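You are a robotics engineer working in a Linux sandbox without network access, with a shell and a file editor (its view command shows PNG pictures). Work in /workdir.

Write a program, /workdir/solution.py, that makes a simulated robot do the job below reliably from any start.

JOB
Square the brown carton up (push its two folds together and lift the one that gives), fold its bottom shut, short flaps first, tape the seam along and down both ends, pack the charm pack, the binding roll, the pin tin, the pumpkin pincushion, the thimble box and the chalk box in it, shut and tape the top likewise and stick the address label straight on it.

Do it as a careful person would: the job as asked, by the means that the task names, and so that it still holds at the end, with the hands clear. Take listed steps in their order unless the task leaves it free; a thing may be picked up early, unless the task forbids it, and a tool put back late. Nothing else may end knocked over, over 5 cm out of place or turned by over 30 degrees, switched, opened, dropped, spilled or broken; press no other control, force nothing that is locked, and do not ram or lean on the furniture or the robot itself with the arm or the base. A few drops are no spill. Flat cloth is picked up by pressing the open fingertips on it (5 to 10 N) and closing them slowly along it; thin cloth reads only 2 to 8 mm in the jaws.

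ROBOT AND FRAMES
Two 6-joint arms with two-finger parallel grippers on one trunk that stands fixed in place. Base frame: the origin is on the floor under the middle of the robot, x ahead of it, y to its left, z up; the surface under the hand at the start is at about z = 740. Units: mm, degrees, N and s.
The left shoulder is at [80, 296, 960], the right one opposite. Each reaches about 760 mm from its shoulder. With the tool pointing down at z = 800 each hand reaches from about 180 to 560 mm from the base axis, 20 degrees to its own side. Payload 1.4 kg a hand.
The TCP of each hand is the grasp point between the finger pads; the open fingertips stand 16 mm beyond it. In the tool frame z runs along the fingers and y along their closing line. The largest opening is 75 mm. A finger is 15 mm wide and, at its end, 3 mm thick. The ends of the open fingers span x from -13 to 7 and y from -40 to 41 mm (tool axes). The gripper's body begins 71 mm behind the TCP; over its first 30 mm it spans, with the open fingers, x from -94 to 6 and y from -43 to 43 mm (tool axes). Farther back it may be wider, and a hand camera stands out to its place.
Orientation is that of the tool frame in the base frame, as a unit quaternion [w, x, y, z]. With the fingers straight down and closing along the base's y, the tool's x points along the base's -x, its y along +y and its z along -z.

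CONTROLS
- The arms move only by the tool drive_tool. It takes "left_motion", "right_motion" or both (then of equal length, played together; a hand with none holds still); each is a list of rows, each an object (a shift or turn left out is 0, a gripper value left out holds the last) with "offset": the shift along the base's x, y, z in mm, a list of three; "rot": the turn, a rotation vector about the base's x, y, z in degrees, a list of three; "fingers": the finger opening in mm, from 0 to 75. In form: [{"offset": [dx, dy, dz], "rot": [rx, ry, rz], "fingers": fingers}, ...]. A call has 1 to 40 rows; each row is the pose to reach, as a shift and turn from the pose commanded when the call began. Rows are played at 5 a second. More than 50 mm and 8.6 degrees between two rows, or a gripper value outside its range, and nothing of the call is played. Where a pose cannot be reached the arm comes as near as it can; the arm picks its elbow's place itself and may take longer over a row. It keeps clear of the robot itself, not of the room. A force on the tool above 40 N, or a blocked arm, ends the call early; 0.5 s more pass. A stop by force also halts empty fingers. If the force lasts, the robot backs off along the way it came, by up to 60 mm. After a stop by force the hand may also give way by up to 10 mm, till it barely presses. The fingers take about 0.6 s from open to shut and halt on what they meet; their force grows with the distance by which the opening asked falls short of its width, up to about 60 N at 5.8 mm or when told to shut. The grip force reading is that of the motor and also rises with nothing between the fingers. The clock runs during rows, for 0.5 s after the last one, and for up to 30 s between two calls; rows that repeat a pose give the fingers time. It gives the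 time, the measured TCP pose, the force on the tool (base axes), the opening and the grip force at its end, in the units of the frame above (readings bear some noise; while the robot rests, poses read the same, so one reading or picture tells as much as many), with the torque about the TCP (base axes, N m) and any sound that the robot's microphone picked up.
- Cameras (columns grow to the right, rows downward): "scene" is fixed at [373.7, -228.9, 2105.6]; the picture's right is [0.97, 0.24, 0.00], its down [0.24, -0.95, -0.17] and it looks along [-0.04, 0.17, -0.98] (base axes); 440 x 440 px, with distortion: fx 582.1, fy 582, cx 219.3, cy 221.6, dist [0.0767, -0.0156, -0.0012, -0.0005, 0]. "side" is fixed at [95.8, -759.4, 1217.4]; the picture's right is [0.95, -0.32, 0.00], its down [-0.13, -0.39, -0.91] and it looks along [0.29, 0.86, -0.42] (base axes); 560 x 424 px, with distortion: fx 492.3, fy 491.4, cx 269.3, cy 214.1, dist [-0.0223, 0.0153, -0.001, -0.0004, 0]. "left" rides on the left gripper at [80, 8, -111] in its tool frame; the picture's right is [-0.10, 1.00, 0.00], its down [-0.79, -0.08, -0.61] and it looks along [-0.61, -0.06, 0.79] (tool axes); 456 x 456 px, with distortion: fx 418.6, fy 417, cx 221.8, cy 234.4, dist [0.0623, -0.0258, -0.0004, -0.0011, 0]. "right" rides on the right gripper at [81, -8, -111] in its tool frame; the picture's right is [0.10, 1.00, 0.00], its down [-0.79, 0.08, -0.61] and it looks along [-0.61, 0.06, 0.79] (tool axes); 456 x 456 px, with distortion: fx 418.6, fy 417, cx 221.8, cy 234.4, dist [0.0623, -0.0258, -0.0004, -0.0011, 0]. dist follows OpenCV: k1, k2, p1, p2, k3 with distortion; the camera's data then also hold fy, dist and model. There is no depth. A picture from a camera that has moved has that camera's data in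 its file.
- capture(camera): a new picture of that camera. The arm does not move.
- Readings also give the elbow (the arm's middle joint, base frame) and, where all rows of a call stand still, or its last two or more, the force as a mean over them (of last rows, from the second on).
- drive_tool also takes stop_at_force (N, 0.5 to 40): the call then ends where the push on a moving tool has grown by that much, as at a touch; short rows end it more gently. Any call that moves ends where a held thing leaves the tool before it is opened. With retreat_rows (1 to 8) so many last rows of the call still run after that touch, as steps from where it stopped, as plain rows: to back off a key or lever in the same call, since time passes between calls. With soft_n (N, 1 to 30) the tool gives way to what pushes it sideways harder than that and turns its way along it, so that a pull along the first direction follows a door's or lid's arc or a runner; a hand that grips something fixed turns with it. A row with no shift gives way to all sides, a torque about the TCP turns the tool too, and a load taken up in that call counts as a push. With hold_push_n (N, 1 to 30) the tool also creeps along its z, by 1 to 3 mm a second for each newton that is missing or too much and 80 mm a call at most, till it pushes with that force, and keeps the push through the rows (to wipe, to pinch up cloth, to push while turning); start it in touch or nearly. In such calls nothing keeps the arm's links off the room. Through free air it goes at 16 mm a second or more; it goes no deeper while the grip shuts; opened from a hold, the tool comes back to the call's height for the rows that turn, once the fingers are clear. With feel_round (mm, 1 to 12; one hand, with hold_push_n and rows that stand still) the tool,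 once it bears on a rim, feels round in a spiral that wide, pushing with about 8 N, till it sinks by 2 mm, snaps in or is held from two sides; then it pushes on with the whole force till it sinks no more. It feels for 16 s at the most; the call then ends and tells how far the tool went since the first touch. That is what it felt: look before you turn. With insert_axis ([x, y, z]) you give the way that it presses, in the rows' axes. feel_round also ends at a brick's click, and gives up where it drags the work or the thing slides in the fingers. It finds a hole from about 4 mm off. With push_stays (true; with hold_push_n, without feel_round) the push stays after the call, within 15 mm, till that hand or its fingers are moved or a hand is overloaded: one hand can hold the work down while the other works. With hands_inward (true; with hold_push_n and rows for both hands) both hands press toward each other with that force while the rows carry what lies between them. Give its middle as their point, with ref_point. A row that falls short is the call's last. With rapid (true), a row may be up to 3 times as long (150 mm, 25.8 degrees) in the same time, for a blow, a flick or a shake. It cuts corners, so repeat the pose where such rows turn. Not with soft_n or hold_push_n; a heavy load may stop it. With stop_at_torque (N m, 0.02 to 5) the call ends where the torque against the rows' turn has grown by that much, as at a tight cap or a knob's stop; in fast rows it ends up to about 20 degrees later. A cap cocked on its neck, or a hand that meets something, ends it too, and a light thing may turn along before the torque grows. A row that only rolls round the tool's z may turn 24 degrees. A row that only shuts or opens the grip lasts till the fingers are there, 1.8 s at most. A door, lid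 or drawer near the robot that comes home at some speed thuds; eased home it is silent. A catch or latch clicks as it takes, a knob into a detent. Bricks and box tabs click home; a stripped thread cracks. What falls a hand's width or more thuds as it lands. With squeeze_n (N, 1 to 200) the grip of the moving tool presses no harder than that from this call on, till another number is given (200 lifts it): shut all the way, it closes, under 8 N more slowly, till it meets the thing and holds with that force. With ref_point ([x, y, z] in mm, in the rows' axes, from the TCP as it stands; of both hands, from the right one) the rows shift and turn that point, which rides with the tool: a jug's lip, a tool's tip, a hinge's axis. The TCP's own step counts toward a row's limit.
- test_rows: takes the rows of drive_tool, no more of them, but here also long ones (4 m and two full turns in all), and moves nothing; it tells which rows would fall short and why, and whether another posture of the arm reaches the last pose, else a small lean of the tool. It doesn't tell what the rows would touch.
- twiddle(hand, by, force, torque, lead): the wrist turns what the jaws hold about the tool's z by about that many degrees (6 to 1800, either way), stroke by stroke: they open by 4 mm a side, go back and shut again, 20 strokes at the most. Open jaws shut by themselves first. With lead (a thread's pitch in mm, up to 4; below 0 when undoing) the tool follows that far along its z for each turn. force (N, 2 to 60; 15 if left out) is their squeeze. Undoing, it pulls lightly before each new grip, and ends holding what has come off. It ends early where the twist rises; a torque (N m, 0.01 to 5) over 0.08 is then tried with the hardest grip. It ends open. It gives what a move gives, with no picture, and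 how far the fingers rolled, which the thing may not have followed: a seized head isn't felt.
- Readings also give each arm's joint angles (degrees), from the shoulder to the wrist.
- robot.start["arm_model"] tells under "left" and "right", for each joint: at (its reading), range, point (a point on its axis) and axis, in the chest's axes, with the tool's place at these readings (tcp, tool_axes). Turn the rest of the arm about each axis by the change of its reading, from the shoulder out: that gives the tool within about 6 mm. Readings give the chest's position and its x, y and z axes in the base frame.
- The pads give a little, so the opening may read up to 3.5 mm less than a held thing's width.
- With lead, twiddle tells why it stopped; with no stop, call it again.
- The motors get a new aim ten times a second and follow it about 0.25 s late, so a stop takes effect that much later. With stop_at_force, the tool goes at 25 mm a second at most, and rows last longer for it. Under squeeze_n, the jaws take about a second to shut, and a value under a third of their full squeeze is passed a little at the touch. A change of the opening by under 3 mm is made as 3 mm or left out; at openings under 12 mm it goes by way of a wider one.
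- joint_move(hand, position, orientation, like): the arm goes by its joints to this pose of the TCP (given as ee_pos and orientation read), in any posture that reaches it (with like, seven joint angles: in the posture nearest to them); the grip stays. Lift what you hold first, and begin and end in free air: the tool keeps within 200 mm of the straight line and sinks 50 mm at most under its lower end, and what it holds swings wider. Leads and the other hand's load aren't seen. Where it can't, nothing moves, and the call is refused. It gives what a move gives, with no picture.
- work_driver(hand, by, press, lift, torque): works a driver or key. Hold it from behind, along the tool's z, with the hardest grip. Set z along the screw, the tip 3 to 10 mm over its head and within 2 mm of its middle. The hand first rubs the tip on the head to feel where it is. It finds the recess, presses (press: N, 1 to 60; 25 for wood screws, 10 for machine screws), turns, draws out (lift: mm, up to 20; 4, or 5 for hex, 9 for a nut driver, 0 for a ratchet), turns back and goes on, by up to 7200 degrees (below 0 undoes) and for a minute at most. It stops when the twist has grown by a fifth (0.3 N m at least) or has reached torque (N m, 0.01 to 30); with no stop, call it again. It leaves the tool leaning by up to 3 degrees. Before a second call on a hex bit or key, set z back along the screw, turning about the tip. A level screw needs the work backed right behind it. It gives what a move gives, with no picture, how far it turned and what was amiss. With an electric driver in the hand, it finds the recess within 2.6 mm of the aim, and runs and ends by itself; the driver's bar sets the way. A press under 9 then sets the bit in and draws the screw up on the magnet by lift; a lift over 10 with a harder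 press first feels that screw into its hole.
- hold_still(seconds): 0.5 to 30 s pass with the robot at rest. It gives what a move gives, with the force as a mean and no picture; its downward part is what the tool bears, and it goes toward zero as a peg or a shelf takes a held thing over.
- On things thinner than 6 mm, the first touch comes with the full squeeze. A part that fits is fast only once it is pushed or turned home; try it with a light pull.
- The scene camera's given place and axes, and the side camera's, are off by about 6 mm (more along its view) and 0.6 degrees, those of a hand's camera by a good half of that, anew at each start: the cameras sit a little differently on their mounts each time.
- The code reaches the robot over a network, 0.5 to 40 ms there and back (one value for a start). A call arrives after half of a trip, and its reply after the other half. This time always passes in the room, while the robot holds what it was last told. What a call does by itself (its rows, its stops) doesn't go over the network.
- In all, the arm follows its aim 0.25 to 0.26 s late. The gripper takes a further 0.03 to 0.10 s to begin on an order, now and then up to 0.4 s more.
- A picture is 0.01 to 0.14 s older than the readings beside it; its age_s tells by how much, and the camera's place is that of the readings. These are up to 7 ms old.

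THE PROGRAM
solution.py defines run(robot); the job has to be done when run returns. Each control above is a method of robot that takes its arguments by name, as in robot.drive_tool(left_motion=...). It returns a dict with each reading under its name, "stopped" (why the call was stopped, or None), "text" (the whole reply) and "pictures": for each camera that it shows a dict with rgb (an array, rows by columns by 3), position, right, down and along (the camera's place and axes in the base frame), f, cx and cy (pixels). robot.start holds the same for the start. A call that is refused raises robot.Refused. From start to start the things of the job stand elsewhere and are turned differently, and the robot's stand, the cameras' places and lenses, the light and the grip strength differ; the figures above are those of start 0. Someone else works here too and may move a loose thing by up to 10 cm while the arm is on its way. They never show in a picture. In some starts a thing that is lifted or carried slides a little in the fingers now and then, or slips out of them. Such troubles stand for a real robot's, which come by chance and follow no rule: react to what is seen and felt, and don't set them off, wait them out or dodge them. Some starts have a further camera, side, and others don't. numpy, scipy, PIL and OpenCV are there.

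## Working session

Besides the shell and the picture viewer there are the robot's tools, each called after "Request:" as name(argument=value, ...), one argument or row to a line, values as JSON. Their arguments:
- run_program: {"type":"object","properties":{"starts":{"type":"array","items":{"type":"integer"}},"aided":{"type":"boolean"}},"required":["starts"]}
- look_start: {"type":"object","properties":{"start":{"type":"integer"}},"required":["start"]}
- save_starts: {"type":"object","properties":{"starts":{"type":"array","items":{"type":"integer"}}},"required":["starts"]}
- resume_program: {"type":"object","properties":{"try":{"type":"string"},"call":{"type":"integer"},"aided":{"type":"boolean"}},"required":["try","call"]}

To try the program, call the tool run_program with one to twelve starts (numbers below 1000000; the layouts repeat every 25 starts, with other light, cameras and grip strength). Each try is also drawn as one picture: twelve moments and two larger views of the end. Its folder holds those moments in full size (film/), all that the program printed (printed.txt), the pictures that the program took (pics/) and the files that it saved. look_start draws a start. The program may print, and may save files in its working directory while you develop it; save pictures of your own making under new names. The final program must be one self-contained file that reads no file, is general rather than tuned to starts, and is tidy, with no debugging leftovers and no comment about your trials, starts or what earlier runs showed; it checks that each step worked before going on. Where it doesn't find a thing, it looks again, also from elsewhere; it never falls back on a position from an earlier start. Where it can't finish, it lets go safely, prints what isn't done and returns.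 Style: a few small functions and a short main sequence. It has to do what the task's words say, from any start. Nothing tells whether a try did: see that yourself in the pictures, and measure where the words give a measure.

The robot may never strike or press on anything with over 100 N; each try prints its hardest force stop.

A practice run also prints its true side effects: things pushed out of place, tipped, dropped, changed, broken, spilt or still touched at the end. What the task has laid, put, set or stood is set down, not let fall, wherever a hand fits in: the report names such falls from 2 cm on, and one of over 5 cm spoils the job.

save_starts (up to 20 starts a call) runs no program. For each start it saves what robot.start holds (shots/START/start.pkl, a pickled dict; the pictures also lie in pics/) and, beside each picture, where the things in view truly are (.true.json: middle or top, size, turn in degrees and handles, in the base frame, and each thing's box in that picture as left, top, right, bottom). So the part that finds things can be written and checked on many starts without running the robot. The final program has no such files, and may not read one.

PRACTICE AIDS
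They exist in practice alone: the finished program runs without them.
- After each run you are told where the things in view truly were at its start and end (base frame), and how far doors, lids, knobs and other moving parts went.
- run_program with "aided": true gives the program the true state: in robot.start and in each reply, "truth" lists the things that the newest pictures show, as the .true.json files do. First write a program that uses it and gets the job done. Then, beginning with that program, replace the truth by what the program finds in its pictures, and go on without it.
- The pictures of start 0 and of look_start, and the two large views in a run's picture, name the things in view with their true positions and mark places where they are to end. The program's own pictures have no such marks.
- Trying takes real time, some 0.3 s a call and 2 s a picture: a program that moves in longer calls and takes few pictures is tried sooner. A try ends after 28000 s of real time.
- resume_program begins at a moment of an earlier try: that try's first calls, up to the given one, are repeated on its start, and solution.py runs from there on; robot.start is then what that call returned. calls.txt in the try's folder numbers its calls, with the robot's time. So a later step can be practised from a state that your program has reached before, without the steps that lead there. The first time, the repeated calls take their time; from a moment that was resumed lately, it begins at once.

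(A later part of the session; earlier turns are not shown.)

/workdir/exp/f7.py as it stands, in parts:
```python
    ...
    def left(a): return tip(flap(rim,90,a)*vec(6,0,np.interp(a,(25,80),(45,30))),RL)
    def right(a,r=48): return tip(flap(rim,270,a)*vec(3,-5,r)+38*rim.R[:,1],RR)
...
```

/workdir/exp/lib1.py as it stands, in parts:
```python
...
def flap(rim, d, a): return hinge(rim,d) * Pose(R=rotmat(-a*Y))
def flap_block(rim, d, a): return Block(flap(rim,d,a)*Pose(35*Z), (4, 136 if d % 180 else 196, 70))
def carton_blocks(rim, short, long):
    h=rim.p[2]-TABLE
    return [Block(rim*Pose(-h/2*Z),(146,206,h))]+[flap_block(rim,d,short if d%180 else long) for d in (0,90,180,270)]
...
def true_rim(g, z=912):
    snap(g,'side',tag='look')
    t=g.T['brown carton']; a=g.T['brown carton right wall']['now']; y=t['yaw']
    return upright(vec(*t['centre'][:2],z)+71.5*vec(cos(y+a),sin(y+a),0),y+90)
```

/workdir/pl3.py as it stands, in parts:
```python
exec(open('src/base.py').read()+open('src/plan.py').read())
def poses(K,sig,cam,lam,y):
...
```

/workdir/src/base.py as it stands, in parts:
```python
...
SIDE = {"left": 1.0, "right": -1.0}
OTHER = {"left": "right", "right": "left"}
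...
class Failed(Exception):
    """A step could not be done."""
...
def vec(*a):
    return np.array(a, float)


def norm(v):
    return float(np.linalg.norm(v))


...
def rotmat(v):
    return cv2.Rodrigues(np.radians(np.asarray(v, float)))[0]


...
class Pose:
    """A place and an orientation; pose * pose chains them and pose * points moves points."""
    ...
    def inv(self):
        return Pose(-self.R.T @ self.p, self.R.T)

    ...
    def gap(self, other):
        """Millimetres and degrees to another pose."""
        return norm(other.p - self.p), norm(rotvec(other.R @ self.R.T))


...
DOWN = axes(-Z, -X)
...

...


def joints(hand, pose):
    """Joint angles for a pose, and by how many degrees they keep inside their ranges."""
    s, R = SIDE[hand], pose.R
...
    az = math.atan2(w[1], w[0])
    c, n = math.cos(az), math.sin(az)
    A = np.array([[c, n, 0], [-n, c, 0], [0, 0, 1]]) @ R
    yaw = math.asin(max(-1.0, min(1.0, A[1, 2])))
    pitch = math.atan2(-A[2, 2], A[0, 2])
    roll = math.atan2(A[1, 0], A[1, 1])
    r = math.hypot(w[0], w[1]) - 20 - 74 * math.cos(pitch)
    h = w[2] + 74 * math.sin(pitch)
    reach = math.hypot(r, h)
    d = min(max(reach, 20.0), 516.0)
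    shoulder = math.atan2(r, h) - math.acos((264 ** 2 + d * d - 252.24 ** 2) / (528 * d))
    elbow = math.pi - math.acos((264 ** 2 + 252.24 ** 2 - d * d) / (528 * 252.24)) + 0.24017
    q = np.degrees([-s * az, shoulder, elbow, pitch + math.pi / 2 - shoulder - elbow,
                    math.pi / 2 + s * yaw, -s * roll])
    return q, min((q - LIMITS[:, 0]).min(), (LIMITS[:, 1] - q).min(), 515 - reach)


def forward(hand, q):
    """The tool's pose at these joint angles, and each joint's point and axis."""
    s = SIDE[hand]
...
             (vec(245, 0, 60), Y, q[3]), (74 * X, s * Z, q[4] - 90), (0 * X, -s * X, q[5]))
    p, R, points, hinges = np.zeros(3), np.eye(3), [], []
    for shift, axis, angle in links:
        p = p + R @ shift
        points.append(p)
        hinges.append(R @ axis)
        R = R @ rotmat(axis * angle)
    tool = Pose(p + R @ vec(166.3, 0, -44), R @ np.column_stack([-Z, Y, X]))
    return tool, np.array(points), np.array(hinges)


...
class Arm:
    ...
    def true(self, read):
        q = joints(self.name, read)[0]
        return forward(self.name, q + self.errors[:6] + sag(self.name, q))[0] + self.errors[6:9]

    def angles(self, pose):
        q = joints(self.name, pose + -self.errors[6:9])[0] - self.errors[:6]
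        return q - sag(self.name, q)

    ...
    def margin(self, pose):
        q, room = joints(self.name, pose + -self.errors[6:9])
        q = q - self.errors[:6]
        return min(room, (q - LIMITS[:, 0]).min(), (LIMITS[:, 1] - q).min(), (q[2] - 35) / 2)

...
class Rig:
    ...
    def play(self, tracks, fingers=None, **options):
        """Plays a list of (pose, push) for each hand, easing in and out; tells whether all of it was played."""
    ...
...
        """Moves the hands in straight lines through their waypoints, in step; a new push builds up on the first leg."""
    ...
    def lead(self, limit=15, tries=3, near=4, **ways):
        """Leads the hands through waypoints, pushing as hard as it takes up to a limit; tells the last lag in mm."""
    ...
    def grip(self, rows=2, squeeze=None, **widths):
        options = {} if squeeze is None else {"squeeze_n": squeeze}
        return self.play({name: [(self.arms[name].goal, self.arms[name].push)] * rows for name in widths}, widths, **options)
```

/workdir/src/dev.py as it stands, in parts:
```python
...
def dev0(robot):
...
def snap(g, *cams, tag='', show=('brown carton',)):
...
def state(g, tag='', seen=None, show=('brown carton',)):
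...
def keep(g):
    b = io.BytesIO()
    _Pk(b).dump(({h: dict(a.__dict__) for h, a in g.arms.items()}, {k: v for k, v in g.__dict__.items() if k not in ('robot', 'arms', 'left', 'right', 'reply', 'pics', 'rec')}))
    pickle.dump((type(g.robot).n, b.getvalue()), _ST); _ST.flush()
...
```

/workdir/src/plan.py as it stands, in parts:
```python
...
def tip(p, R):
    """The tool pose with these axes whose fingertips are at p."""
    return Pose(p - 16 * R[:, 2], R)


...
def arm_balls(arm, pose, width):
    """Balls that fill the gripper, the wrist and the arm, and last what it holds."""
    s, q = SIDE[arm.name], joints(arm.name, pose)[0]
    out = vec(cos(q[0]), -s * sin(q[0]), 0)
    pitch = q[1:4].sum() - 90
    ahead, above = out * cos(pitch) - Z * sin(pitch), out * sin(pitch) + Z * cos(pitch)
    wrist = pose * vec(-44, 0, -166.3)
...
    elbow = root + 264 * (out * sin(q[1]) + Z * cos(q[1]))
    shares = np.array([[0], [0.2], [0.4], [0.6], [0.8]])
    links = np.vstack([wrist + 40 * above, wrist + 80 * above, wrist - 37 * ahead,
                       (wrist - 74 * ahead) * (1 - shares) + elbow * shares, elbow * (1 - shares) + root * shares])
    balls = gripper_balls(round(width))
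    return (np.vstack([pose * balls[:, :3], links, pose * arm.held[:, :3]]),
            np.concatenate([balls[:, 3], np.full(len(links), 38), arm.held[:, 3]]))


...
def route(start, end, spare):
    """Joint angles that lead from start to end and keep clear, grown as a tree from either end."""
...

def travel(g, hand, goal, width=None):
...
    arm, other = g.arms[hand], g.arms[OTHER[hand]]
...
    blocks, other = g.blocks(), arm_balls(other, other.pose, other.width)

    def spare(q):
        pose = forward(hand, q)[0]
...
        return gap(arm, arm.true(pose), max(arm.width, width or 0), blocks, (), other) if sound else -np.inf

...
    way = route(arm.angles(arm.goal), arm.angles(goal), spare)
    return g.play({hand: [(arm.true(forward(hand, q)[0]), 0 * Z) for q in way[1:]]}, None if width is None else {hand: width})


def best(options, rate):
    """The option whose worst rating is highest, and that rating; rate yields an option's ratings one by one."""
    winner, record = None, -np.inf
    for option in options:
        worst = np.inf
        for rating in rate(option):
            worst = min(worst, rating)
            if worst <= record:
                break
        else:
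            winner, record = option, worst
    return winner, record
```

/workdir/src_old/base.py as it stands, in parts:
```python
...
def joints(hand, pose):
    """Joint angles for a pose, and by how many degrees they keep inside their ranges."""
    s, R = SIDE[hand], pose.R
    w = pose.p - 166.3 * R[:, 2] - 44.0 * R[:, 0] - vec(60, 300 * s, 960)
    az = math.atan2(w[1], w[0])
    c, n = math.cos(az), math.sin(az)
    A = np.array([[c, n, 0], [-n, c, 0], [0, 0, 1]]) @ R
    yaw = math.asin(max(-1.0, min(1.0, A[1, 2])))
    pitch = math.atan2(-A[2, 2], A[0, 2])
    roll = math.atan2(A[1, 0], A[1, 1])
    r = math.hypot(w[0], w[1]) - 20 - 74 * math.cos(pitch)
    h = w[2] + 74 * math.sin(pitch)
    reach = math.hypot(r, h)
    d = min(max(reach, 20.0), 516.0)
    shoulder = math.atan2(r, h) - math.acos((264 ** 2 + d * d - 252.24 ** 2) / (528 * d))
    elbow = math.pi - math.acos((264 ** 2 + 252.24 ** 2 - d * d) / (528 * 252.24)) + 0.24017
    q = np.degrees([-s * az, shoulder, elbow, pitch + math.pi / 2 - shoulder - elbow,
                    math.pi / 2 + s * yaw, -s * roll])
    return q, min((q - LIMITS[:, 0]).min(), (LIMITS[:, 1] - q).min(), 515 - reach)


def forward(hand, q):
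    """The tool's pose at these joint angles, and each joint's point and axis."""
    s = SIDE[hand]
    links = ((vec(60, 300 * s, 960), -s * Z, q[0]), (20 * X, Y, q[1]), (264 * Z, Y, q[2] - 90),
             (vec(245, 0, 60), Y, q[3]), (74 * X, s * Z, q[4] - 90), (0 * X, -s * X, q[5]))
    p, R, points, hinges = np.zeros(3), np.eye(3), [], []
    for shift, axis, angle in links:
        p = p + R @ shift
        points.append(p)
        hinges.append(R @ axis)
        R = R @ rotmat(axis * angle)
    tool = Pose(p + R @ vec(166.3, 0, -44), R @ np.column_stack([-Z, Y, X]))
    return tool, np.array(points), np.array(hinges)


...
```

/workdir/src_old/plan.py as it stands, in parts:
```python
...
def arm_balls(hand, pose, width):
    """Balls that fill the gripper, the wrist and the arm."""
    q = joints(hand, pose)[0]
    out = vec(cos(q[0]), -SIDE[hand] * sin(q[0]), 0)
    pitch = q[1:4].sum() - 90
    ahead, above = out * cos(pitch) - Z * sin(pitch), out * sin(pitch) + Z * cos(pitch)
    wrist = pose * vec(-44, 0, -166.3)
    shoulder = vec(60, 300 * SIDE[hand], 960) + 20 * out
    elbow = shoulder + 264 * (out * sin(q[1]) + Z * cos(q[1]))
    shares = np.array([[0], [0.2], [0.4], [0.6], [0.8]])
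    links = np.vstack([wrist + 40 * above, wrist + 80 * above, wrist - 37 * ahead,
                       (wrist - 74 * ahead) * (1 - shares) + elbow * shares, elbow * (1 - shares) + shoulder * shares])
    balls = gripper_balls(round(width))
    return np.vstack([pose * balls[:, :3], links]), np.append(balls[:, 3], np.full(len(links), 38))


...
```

View /workdir/v/a.png

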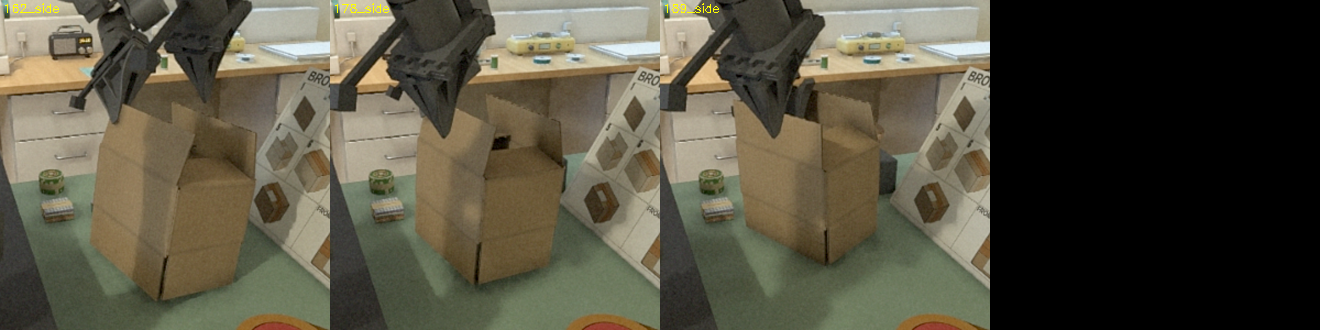

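```bash
cd /workdir
python - <<'E'
p=open('src/plan.py').read()
a=p.index("def travel("); b=p.index("def best(")
p=p[:a]+'''def travel(g, hand, goal, width=None):
    """Takes a hand to a pose, clear of everything, and sets its fingers."""
    arm, other = g.arms[hand], g.arms[OTHER[hand]]
    if width is not None and width < arm.width - 5:
        g.grip(**{hand: width})
    blocks, other = g.blocks(), arm_balls(other, other.pose, other.width)

    def spare(q):
        pose = forward(hand, q)[0]
        sound = norm(joints(hand, pose)[0] - q) < 1 and norm((pose * vec(-44, 0, -166) - shoulder(hand))[:2]) > 70
        return gap(arm, arm.true(pose), max(arm.width, width or 0), blocks, (), other) if sound else -np.inf

    if arm.margin(goal) < -5 or spare(arm.angles(goal)) < 0:
        raise Failed(f"the {hand} hand cannot get to {np.round(goal.p)}")
    way = route(arm.angles(arm.goal), arm.angles(goal), spare)
    return g.play({hand: [(arm.true(forward(hand, q)[0]), 0 * Z) for q in way[1:]]}, None if width is None else {hand: width})


'''+p[b:]
p=p.replace("""    shoulder = vec(60, 300 * s, 960) + 20 * out
    elbow = shoulder + 264""","""    root = shoulder(arm.name) + 20 * out
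    elbow = root + 264""").replace("+ shoulder * shares","+ root * shares")
open('src/plan.py','w').write(p)
s=open('src/base.py').read()
s=s.replace('''def joints(hand, pose):''','''def shoulder(hand):
    return vec(60, 300 * SIDE[hand], 960)


def joints(hand, pose):''').replace("- vec(60, 300 * s, 960)","- shoulder(hand)").replace("((vec(60, 300 * s, 960), -s","((shoulder(hand), -s")
open('src/base.py','w').write(s)
E
cat > exp/f8.py <<'E'
def run(robot):
    g = dev0(robot)
    rim=true_rim(g)
    R=rim.R@rotmat(-90*Z)@rotmat(-58*Y)@DOWN
    G=flap(rim,0,0).inv()*tip(flap(rim,0,0)*vec(0,70,48),R)
    def held(a): return flap(rim,0,a)*G
    def near(a): return tip(flap(rim,180,a)*vec(4,0,45),rim.R@rotmat(22*Z)@rotmat(-np.interp(a,(0,90),(58,40))*Y)@DOWN)
    g.things['carton']=carton_blocks(rim,90,0); g.things['carton'][1]=flap_block(rim,0,45)
    travel(g,'right',near(-25),0); g.move(right=near(0),speed=80); state(g,'n0')
    for a in(15,30,50,70,90):
        g.lead(right=[near(a)]); state(g,'n%d'%a)
    g.play(dict(left=[(held(a),-4*Z) for a in np.linspace(42,70,6)])); snap(g,'side',tag='g70')
    g.play(dict(left=[(held(a),-1*Z) for a in np.linspace(70,35,6)])); g.grip(left=24)
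    g.move(left=g.left.goal*Pose(-50*Z),speed=80); state(g,'gone')
    g.move(right=[near(70),near(45),near(40)+50*Z],speed=80)
    g.move(right=g.right.goal+rim.R@vec(-20,-120,0))
    rim=true_rim(g); g.left.point=vec(0,0,16)
    R=rim.R@rotmat(-85*Z)@rotmat(-50*Y)@DOWN
    def both(z): return tip(rim*vec(z/9,72,z),R)
    g.things['carton']=carton_blocks(rim,90,40)
    travel(g,'left',both(70),75)
    g.move(left=both(42))
    for z in (30,15,3): g.lead(left=[both(z)],limit=25,near=2); state(g,'z%d'%z)
    snap(g,'side',tag='shut')
    keep(g)
E
./mk exp/lib1.py exp/f8.py @034:108
```

```text
runs/034_start0
```

Request:
resume_program(
  try="034_start0",
  call=108,
  aided=true,
)

```text
start 0: the program crashed; ended at 234 s after 0 calls; force stops 0; side effects: order carton back bottom is still touched; picture: runs/036_start0/film.png
truly, at the start (base frame, mm): brown carton middle [348.0, -25.0, 742.0], turned -90.0 degrees; charm pack middle [253.0, 155.0, 752.0], turned -90.0 degrees; brown carton inside top [303.0, -25.0, 813.0], turned -90.0 degrees; binding roll middle [266.0, 282.0, 759.0], turned 173.0 degrees; pin tin middle [343.0, 155.0, 750.0], turned -90.0 degrees; pumpkin pincushion middle [458.0, 222.0, 756.0], turned -61.0 degrees; thimble box middle [541.0, 300.0, 756.0], turned -100.0 degrees; chalk box middle [433.0, 312.0, 750.0], turned -172.0 degrees; address label middle [531.0, 205.0, 815.0], turned -90.0 degrees; brown carton left bottom flap middle [266.0, 5.0, 748.0], turned to 0.0 degrees (shut 90.0, open 0.0); brown carton front bottom flap middle [262.0, -25.0, 742.0], turned to 0.0 degrees (shut 90.0, open 0.0); brown carton left wall middle [348.0, 5.0, 748.0], turned to 2.0 degrees (shut 90.0, open 0.0);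 brown carton back bottom flap middle [262.0, -165.0, 751.0], turned to 0.0 degrees (shut 90.0, open 0.0); brown carton left top flap middle [430.0, 5.0, 748.0], turned to 0.0 degrees (shut 90.0, open 0.0); brown carton back wall middle [348.0, -165.0, 751.0], turned to 178.0 degrees (shut 90.0, open 0.0); brown carton front top flap middle [434.0, -25.0, 742.0], turned to 0.0 degrees (shut 90.0, open 0.0)
truly, at the end (base frame, mm): brown carton middle [333.0, -76.0, 861.0], turned -78.0 degrees; charm pack middle [253.0, 161.0, 752.0], turned -90.0 degrees; brown carton inside top [403.0, -61.0, 906.0], turned -78.0 degrees; binding roll middle [266.0, 282.0, 759.0], turned 173.0 degrees; pin tin middle [343.0, 155.0, 750.0], turned -90.0 degrees; pumpkin pincushion middle [458.0, 222.0, 756.0], turned -61.0 degrees; thimble box middle [541.0, 300.0, 756.0], turned -100.0 degrees; chalk box middle [433.0, 312.0, 750.0], turned -172.0 degrees; address label middle [531.0, 205.0, 815.0], turned -90.0 degrees; brown carton left bottom flap middle [388.0, 0.0, 912.0], turned to 83.5 degrees (shut 90.0, open 0.0); brown carton back bottom flap middle [450.0, -57.0, 938.0], turned to 44.1 degrees (shut 90.0, open 0.0); brown carton front bottom flap middle [332.0, -77.0, 948.0], turned to -1.5 degrees (shut 90.0, open 0.0); brown carton left wall middle [382.0, 35.0, 861.0], turned to 87.2 degrees (shut 90.0, open 0.0); brown carton right bottom flap middle [420.0, -129.0, 909.0], turned to 88.5 degrees (shut 90.0, open 0.0); brown carton back wall middle [475.0, -52.0, 861.0], turned to 92.8 degrees (shut 90.0, open 0.0); brown carton right wall middle [426.0, -164.0, 862.0], turned to 87.2 degrees (shut 90.0, open 0.0)
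truly, parts that move: brown carton left bottom flap turns from 90 (shut) to 0 (open) degrees: 0 at the start, 0 to 83.5 on the way, 83.5 at the end; brown carton front bottom flap turns from 90 (shut) to 0 (open) degrees: 0 at the start, -1.5 to 0 on the way, -1.5 at the end; brown carton left wall turns from 90 (shut) to 0 (open) degrees: 2 at the start, 2 to 87.2 on the way, 87.2 at the end; brown carton back bottom flap turns from 90 (shut) to 0 (open) degrees: 0 at the start, 0 to 44.1 on the way, 44.1 at the end; brown carton left top flap turns from 90 (shut) to 0 (open) degrees: 0 at the start, 0 to 0 on the way, 0 at the end; brown carton back wall turns from 90 (shut) to 0 (open) degrees: 178 at the start, 92.8 to 178 on the way, 92.8 at the end; brown carton front top flap turns from 90 (shut) to 0 (open) degrees: 0 at the start, 0 to 0 on the way, 0 at the end; brown carton right bottom flap turns from 90 (shut) to 0 (open) degrees: 88.5 at the start, 88.5 to 88.5 on the way, 88.5 at the end
Traceback (most recent call last):
  File "solution.py", line 558, in run
    g = dev0(robot)
  File "solution.py", line 453, in dev0
    g = Rig(tape_up(robot))
  File "solution.py", line 225, in __init__
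    arm.aim, arm.goal = arm.read, arm.pose
                                  ^^^^^^^^
  File "solution.py", line 211, in pose
    return self.true(self.read)
           ~~~~~~~~~^^^^^^^^^^^
  File "solution.py", line 172, in true
    q = joints(self.name, read)[0]
        ~~~~~~^^^^^^^^^^^^^^^^^
  File "solution.py", line 107, in joints
    w = pose.p - 166.3 * R[:, 2] - 44.0 * R[:, 0] - shoulder(hand)
                                                    ^^^^^^^^
UnboundLocalError: cannot access local variable 'shoulder' where it is not associated with a value
```

```bash
cd /workdir; ./lg; ./crop '*side' 150 40 300 300 1.1 4 2
```

```text
runs/036_start0/Traceback (most recent call last):
  File "/workdir/./crop", line 11, in <module>
    cv2.imwrite('v/a.png',np.vstack([np.hstack(o[i:i+c]) for i in range(0,len(o),c)]))
                          ~~~~~~~~~^^^^^^^^^^^^^^^^^^^^^^^^^^^^^^^^^^^^^^^^^^^^^^^^^^
    return _nx.concatenate(arrs, 0, dtype=dtype, casting=casting)
           ~~~~~~~~~~~~~~~^^^^^^^^^^^^^^^^^^^^^^^^^^^^^^^^^^^^^^^
ValueError: need at least one array to concatenate
```

View /workdir/v/a.png

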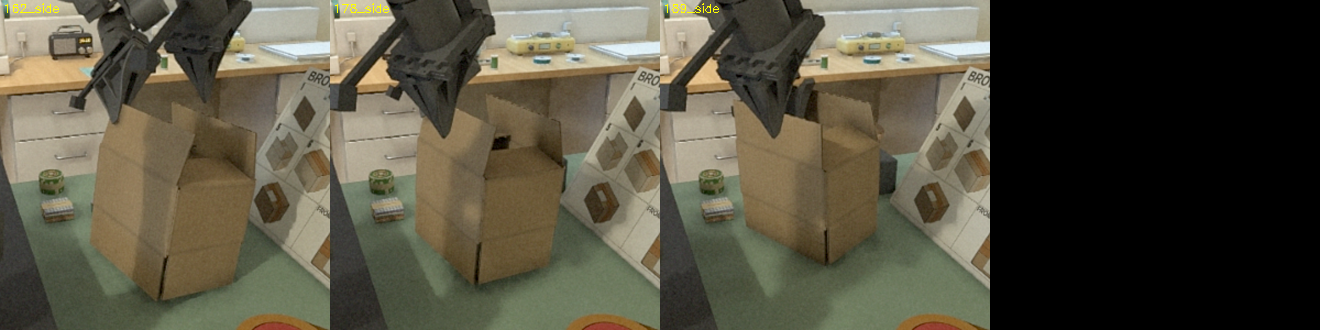

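```bash
cd /workdir; ls; wc -l src/* exp/*
```

```text
__pycache__
ba0.py
ba1.py
cam.py
crop
exp
grid.py
lay.py
lg
mk
mont.py
pics
pl1.py
pl2.py
pl3.py
runs
shots
show
solution.py
src
src_old
start0
tr.py
v
  296 src/base.py
   84 src/dev.py
   52 src/dev0.py
  134 src/plan.py
   28 exp/f1.py
   33 exp/f2.py
   17 exp/f3.py
    9 exp/f4.py
    8 exp/f5.py
   40 exp/f6.py
   45 exp/f7.py
   25 exp/f8.py
   42 exp/lib1.py
    9 exp/shape.py
   40 exp/sq.py
   27 exp/t1.py
   17 exp/t2.py
   14 exp/t3.py
   23 exp/t4.py
  943 total
```

```bash
cd /workdir; cat src/base.py
```

```text
import contextlib
import functools
import itertools
import math

import cv2
import numpy as np
from scipy.spatial.distance import cdist
from scipy.spatial.transform import Rotation

TABLE = 740.0
X, Y, Z = np.eye(3)
SIDE = {"left": 1.0, "right": -1.0}
OTHER = {"left": "right", "right": "left"}
LIMITS = np.array([[-148, 173], [-88, 118], [20, 175], [-88, 88], [2, 178], [-118, 118]], float)
SAG = np.array([0, 0.055, 0.07, 0.3, 0.9, 0])  # degrees for each N m at a joint
STIFFNESS = np.radians([80, 80, 80, 10, 10, 10])  # N m for each degree that a motor trails its aim


class Failed(Exception):
    """A step could not be done."""


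# ---------------------------------------------------------------- geometry

def vec(*a):
    return np.array(a, float)


def norm(v):
    return float(np.linalg.norm(v))


def unit(v):
    return np.asarray(v, float) / norm(v)


def wrap(deg, period=360.0):
    return (deg + period / 2) % period - period / 2


def cos(deg):
    return np.cos(np.radians(deg))


def sin(deg):
    return np.sin(np.radians(deg))


def heading(v):
    return math.degrees(math.atan2(v[1], v[0]))


def rotmat(v):
    return cv2.Rodrigues(np.radians(np.asarray(v, float)))[0]


def rotvec(R):
    return np.degrees(Rotation.from_matrix(R).as_rotvec())


class Pose:
    """A place and an orientation; pose * pose chains them and pose * points moves points."""

    def __init__(self, p=(0, 0, 0), R=None):
        self.p = np.array(p, float)
        self.R = np.eye(3) if R is None else R

    def __mul__(self, other):
        if isinstance(other, Pose):
            return Pose(self.p + self.R @ other.p, self.R @ other.R)
        return np.asarray(other, float) @ self.R.T + self.p

    def __add__(self, shift):
        return Pose(self.p + shift, self.R)

    def inv(self):
        return Pose(-self.R.T @ self.p, self.R.T)

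    def toward(self, other, share):
        return Pose(self.p + share * (other.p - self.p), rotmat(share * rotvec(other.R @ self.R.T)) @ self.R)

    def gap(self, other):
        """Millimetres and degrees to another pose."""
        return norm(other.p - self.p), norm(rotvec(other.R @ self.R.T))


def axes(along, camera_side):
    """Tool axes with the fingers along one direction and the camera toward another."""
    z = unit(along)
    x = unit(camera_side - z * np.dot(camera_side, z))
    return np.column_stack([x, np.cross(z, x), z])


DOWN = axes(-Z, -X)


# ---------------------------------------------------------------- arm model

def shoulder(hand):
    return vec(60, 300 * SIDE[hand], 960)


def joints(hand, pose):
    """Joint angles for a pose, and by how many degrees they keep inside their ranges."""
    s, R = SIDE[hand], pose.R
    w = pose.p - 166.3 * R[:, 2] - 44.0 * R[:, 0] - shoulder(hand)
    az = math.atan2(w[1], w[0])
    c, n = math.cos(az), math.sin(az)
    A = np.array([[c, n, 0], [-n, c, 0], [0, 0, 1]]) @ R
    yaw = math.asin(max(-1.0, min(1.0, A[1, 2])))
    pitch = math.atan2(-A[2, 2], A[0, 2])
    roll = math.atan2(A[1, 0], A[1, 1])
    r = math.hypot(w[0], w[1]) - 20 - 74 * math.cos(pitch)
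    h = w[2] + 74 * math.sin(pitch)
    reach = math.hypot(r, h)
    d = min(max(reach, 20.0), 516.0)
    shoulder = math.atan2(r, h) - math.acos((264 ** 2 + d * d - 252.24 ** 2) / (528 * d))
    elbow = math.pi - math.acos((264 ** 2 + 252.24 ** 2 - d * d) / (528 * 252.24)) + 0.24017
    q = np.degrees([-s * az, shoulder, elbow, pitch + math.pi / 2 - shoulder - elbow,
                    math.pi / 2 + s * yaw, -s * roll])
    return q, min((q - LIMITS[:, 0]).min(), (LIMITS[:, 1] - q).min(), 515 - reach)


def forward(hand, q):
    """The tool's pose at these joint angles, and each joint's point and axis."""
    s = SIDE[hand]
    links = ((shoulder(hand), -s * Z, q[0]), (20 * X, Y, q[1]), (264 * Z, Y, q[2] - 90),
             (vec(245, 0, 60), Y, q[3]), (74 * X, s * Z, q[4] - 90), (0 * X, -s * X, q[5]))
    p, R, points, hinges = np.zeros(3), np.eye(3), [], []
    for shift, axis, angle in links:
        p = p + R @ shift
        points.append(p)
        hinges.append(R @ axis)
        R = R @ rotmat(axis * angle)
    tool = Pose(p + R @ vec(166.3, 0, -44), R @ np.column_stack([-Z, Y, X]))
    return tool, np.array(points), np.array(hinges)


def sag(hand, q):
    """How far each joint gives under the arm's own weight."""
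    tool, P, A = forward(hand, q)
    centres = np.array([(P[1] + P[2]) / 2, (P[2] + P[3]) / 2, P[4], P[4] + 20 * tool.R[:, 2], P[4] + 80 * tool.R[:, 2]])
    weights = vec(1.3, 0.9, 0.45, 0.35, 0.6) * 9.81e-3
    moments = np.array([weights[max(j - 1, 0):] @ (centres[max(j - 1, 0):] - P[j]) for j in range(6)])
    return SAG * (moments[:, 0] * A[:, 1] - moments[:, 1] * A[:, 0])


def subdivide(hands, a, b):
    """Even steps between two sets of joint angles, each short enough for one row."""
    count, haste = 0.5, 2
    while haste > 1:
        count = math.ceil(count * haste)
        steps = np.linspace(a, b, count + 1)
        ways = [[forward(hand, q[k])[0] for q in steps] for k, hand in enumerate(hands)]
        haste = np.max([p.gap(q) / vec(44, 7.6) for way in ways for p, q in zip(way, way[1:])])
    return steps[1:]


class Arm:
    """One arm, with the errors between what its motors read and where it truly is."""

    def __init__(self, name):
        self.name = name
        self.errors = np.zeros(15)  # joint offsets, base shift, camera shift, camera turn
        self.push = np.zeros(3)  # the force that the tool is to exert
        self.point = vec(0, 0, 16)  # where on the tool it does so
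        self.load = (0.0, np.zeros(3))  # the weight carried, and where on the tool
        self.held = np.zeros((0, 4))  # balls that fill what is carried, in tool axes

    def true(self, read):
        q = joints(self.name, read)[0]
        return forward(self.name, q + self.errors[:6] + sag(self.name, q))[0] + self.errors[6:9]

    def angles(self, pose):
        q = joints(self.name, pose + -self.errors[6:9])[0] - self.errors[:6]
        return q - sag(self.name, q)

    def command(self, pose, push):
        """The motor angles to aim at for the soft arm to stand at a pose while it pushes."""
        q = self.angles(pose)
        tool, P, A = forward(self.name, q)
        moments = np.cross(tool * self.point - P, push) + np.cross(tool * self.load[1] - P, Z * self.load[0])
        torques = (moments * A).sum(1) / 1000
        return np.clip(q + torques / STIFFNESS + torques * SAG, *LIMITS.T)

    def lacking(self):
        """The further force that would take the working point to its goal."""
        tool, P, A = forward(self.name, self.angles(self.goal))
        J = np.cross(A, tool * self.point - P)
        give = J.T @ (np.radians(1 / STIFFNESS)[:, None] * J) / 1000
        return np.linalg.solve(give + 0.3 * np.eye(3), self.lag)

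    @property
    def lag(self):
        return self.goal * self.point - self.pose * self.point

    def margin(self, pose):
        q, room = joints(self.name, pose + -self.errors[6:9])
        q = q - self.errors[:6]
        return min(room, (q - LIMITS[:, 0]).min(), (LIMITS[:, 1] - q).min(), (q[2] - 35) / 2)

    def update(self, reply):
        w, x, y, z = reply[self.name + "_orientation"]
        self.read = Pose(reply[self.name + "_ee_pos"], Rotation.from_quat([x, y, z, w]).as_matrix())
        self.force = np.array(reply[self.name + "_wrist_force"])
        self.width = reply[self.name + "_gripper_width"]

    @property
    def pose(self):
        return self.true(self.read)


class Rig:
    """The robot, driven in true poses."""

    def __init__(self, robot):
        self.robot = robot
        self.left, self.right = Arm("left"), Arm("right")
        self.arms = {"left": self.left, "right": self.right}
        self.fixed = {name: np.zeros(6) for name in robot.start["pictures"] if name not in SIDE}
        self.things = {}  # the blocks that each known thing fills
        self.note(robot.start)
        for arm in self.arms.values():
            arm.aim, arm.goal = arm.read, arm.pose

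    def blocks(self, *but):
        return [b for name, blocks in self.things.items() if name not in but for b in blocks]

    def note(self, reply):
        self.reply = reply
        for arm in self.arms.values():
            arm.update(reply)

    def play(self, tracks, fingers=None, **options):
        """Plays a list of (pose, push) for each hand, easing in and out; tells whether all of it was played."""
        arms = [self.arms[name] for name in tracks]
        stations = [[joints(arm.name, arm.aim)[0]] + [arm.command(*row) for row in tracks[arm.name]] for arm in arms]
        stations = np.array(stations).swapaxes(0, 1)
        steps = [stations[0]] + [q for a, b in zip(stations, stations[1:]) for q in subdivide(list(tracks), a, b)]
        for first in range(0, len(steps) - 1, 38):
            q = np.pad(steps[first:first + 39], ((1, 2), (0, 0), (0, 0)), "edge")
            aims = [[forward(name, a)[0] for a in (q[:-2, k] + q[1:-1, k] + q[2:, k]) / 3] for k, name in enumerate(tracks)]
            for arm, poses in zip(arms, aims):
                rows = [{"offset": (a.p - arm.aim.p).tolist(), "rot": rotvec(a.R @ arm.aim.R.T).tolist()} for a in poses]
                if fingers and arm.name in fingers:
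                    rows[0]["fingers"] = float(fingers[arm.name])
                options[arm.name + "_motion"] = rows
            self.note(self.robot.drive_tool(**options))
            if self.reply["stopped"] or "as far as the arm can" in self.reply["text"]:
                for arm in arms:
                    self.settle(arm)
                return False
            for arm, poses in zip(arms, aims):
                arm.aim, (arm.goal, arm.push) = poses[-1], tracks[arm.name][-1]
        return True

    def settle(self, arm):
        """After a call that ended early, aims the arm at where it stands."""
        arm.aim, arm.goal, arm.push = arm.read, arm.pose, np.zeros(3)
        x, y, z, w = Rotation.from_matrix(arm.aim.R).as_quat()
        with contextlib.suppress(self.robot.Refused):
            self.note(self.robot.joint_move(hand=arm.name, position=arm.aim.p.tolist(), orientation=[w, x, y, z]))

    def move(self, speed=150, spin=36, fingers=None, push=None, rest=0, **goals):
        """Moves the hands in straight lines through their waypoints, in step; a new push builds up on the first leg."""
        ways = {name: goals.pop(name) for name in SIDE if name in goals}
        ways = {name: [self.arms[name].goal] + (w if isinstance(w, list) else [w]) for name, w in ways.items()}
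        pushes = {name: (self.arms[name].push, (push or {}).get(name, np.zeros(3))) for name in ways}
        tracks = {name: [] for name in ways}
        for k in range(1, max(map(len, ways.values()))):
            legs = {name: (w[min(k - 1, len(w) - 1)], w[min(k, len(w) - 1)]) for name, w in ways.items()}
            far, angle = np.max([a.gap(b) for a, b in legs.values()], axis=0)
            change = max(norm(b - a) for a, b in pushes.values()) if k == 1 else 0
            rows = max(1, math.ceil(5 * max(far / speed, angle / spin) + change / 4 - 0.01))
            for name, (a, b) in legs.items():
                old, new = pushes[name]
                tracks[name] += [(a.toward(b, s), new if k > 1 else old + s * (new - old)) for s in np.arange(1, rows + 1) / rows]
        return self.play({name: t + t[-1:] * rest for name, t in tracks.items()}, fingers, **goals)

    def lead(self, limit=15, tries=3, near=4, **ways):
        """Leads the hands through waypoints, pushing as hard as it takes up to a limit; tells the last lag in mm."""
        arms = [self.arms[name] for name in ways]
        for poses in zip(*ways.values()):
            for _ in range(tries):
                push = {arm.name: arm.push + arm.lacking() for arm in arms}
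                push = {name: f * min(1, limit / (norm(f) + 0.01)) for name, f in push.items()}
                self.move(speed=60, push=push, **dict(zip(ways, poses)))
                lag = max(norm(arm.lag) for arm in arms)
                if lag < near:
                    break
        return lag

    def grip(self, rows=2, squeeze=None, **widths):
        options = {} if squeeze is None else {"squeeze_n": squeeze}
        return self.play({name: [(self.arms[name].goal, self.arms[name].push)] * rows for name in widths}, widths, **options)
```

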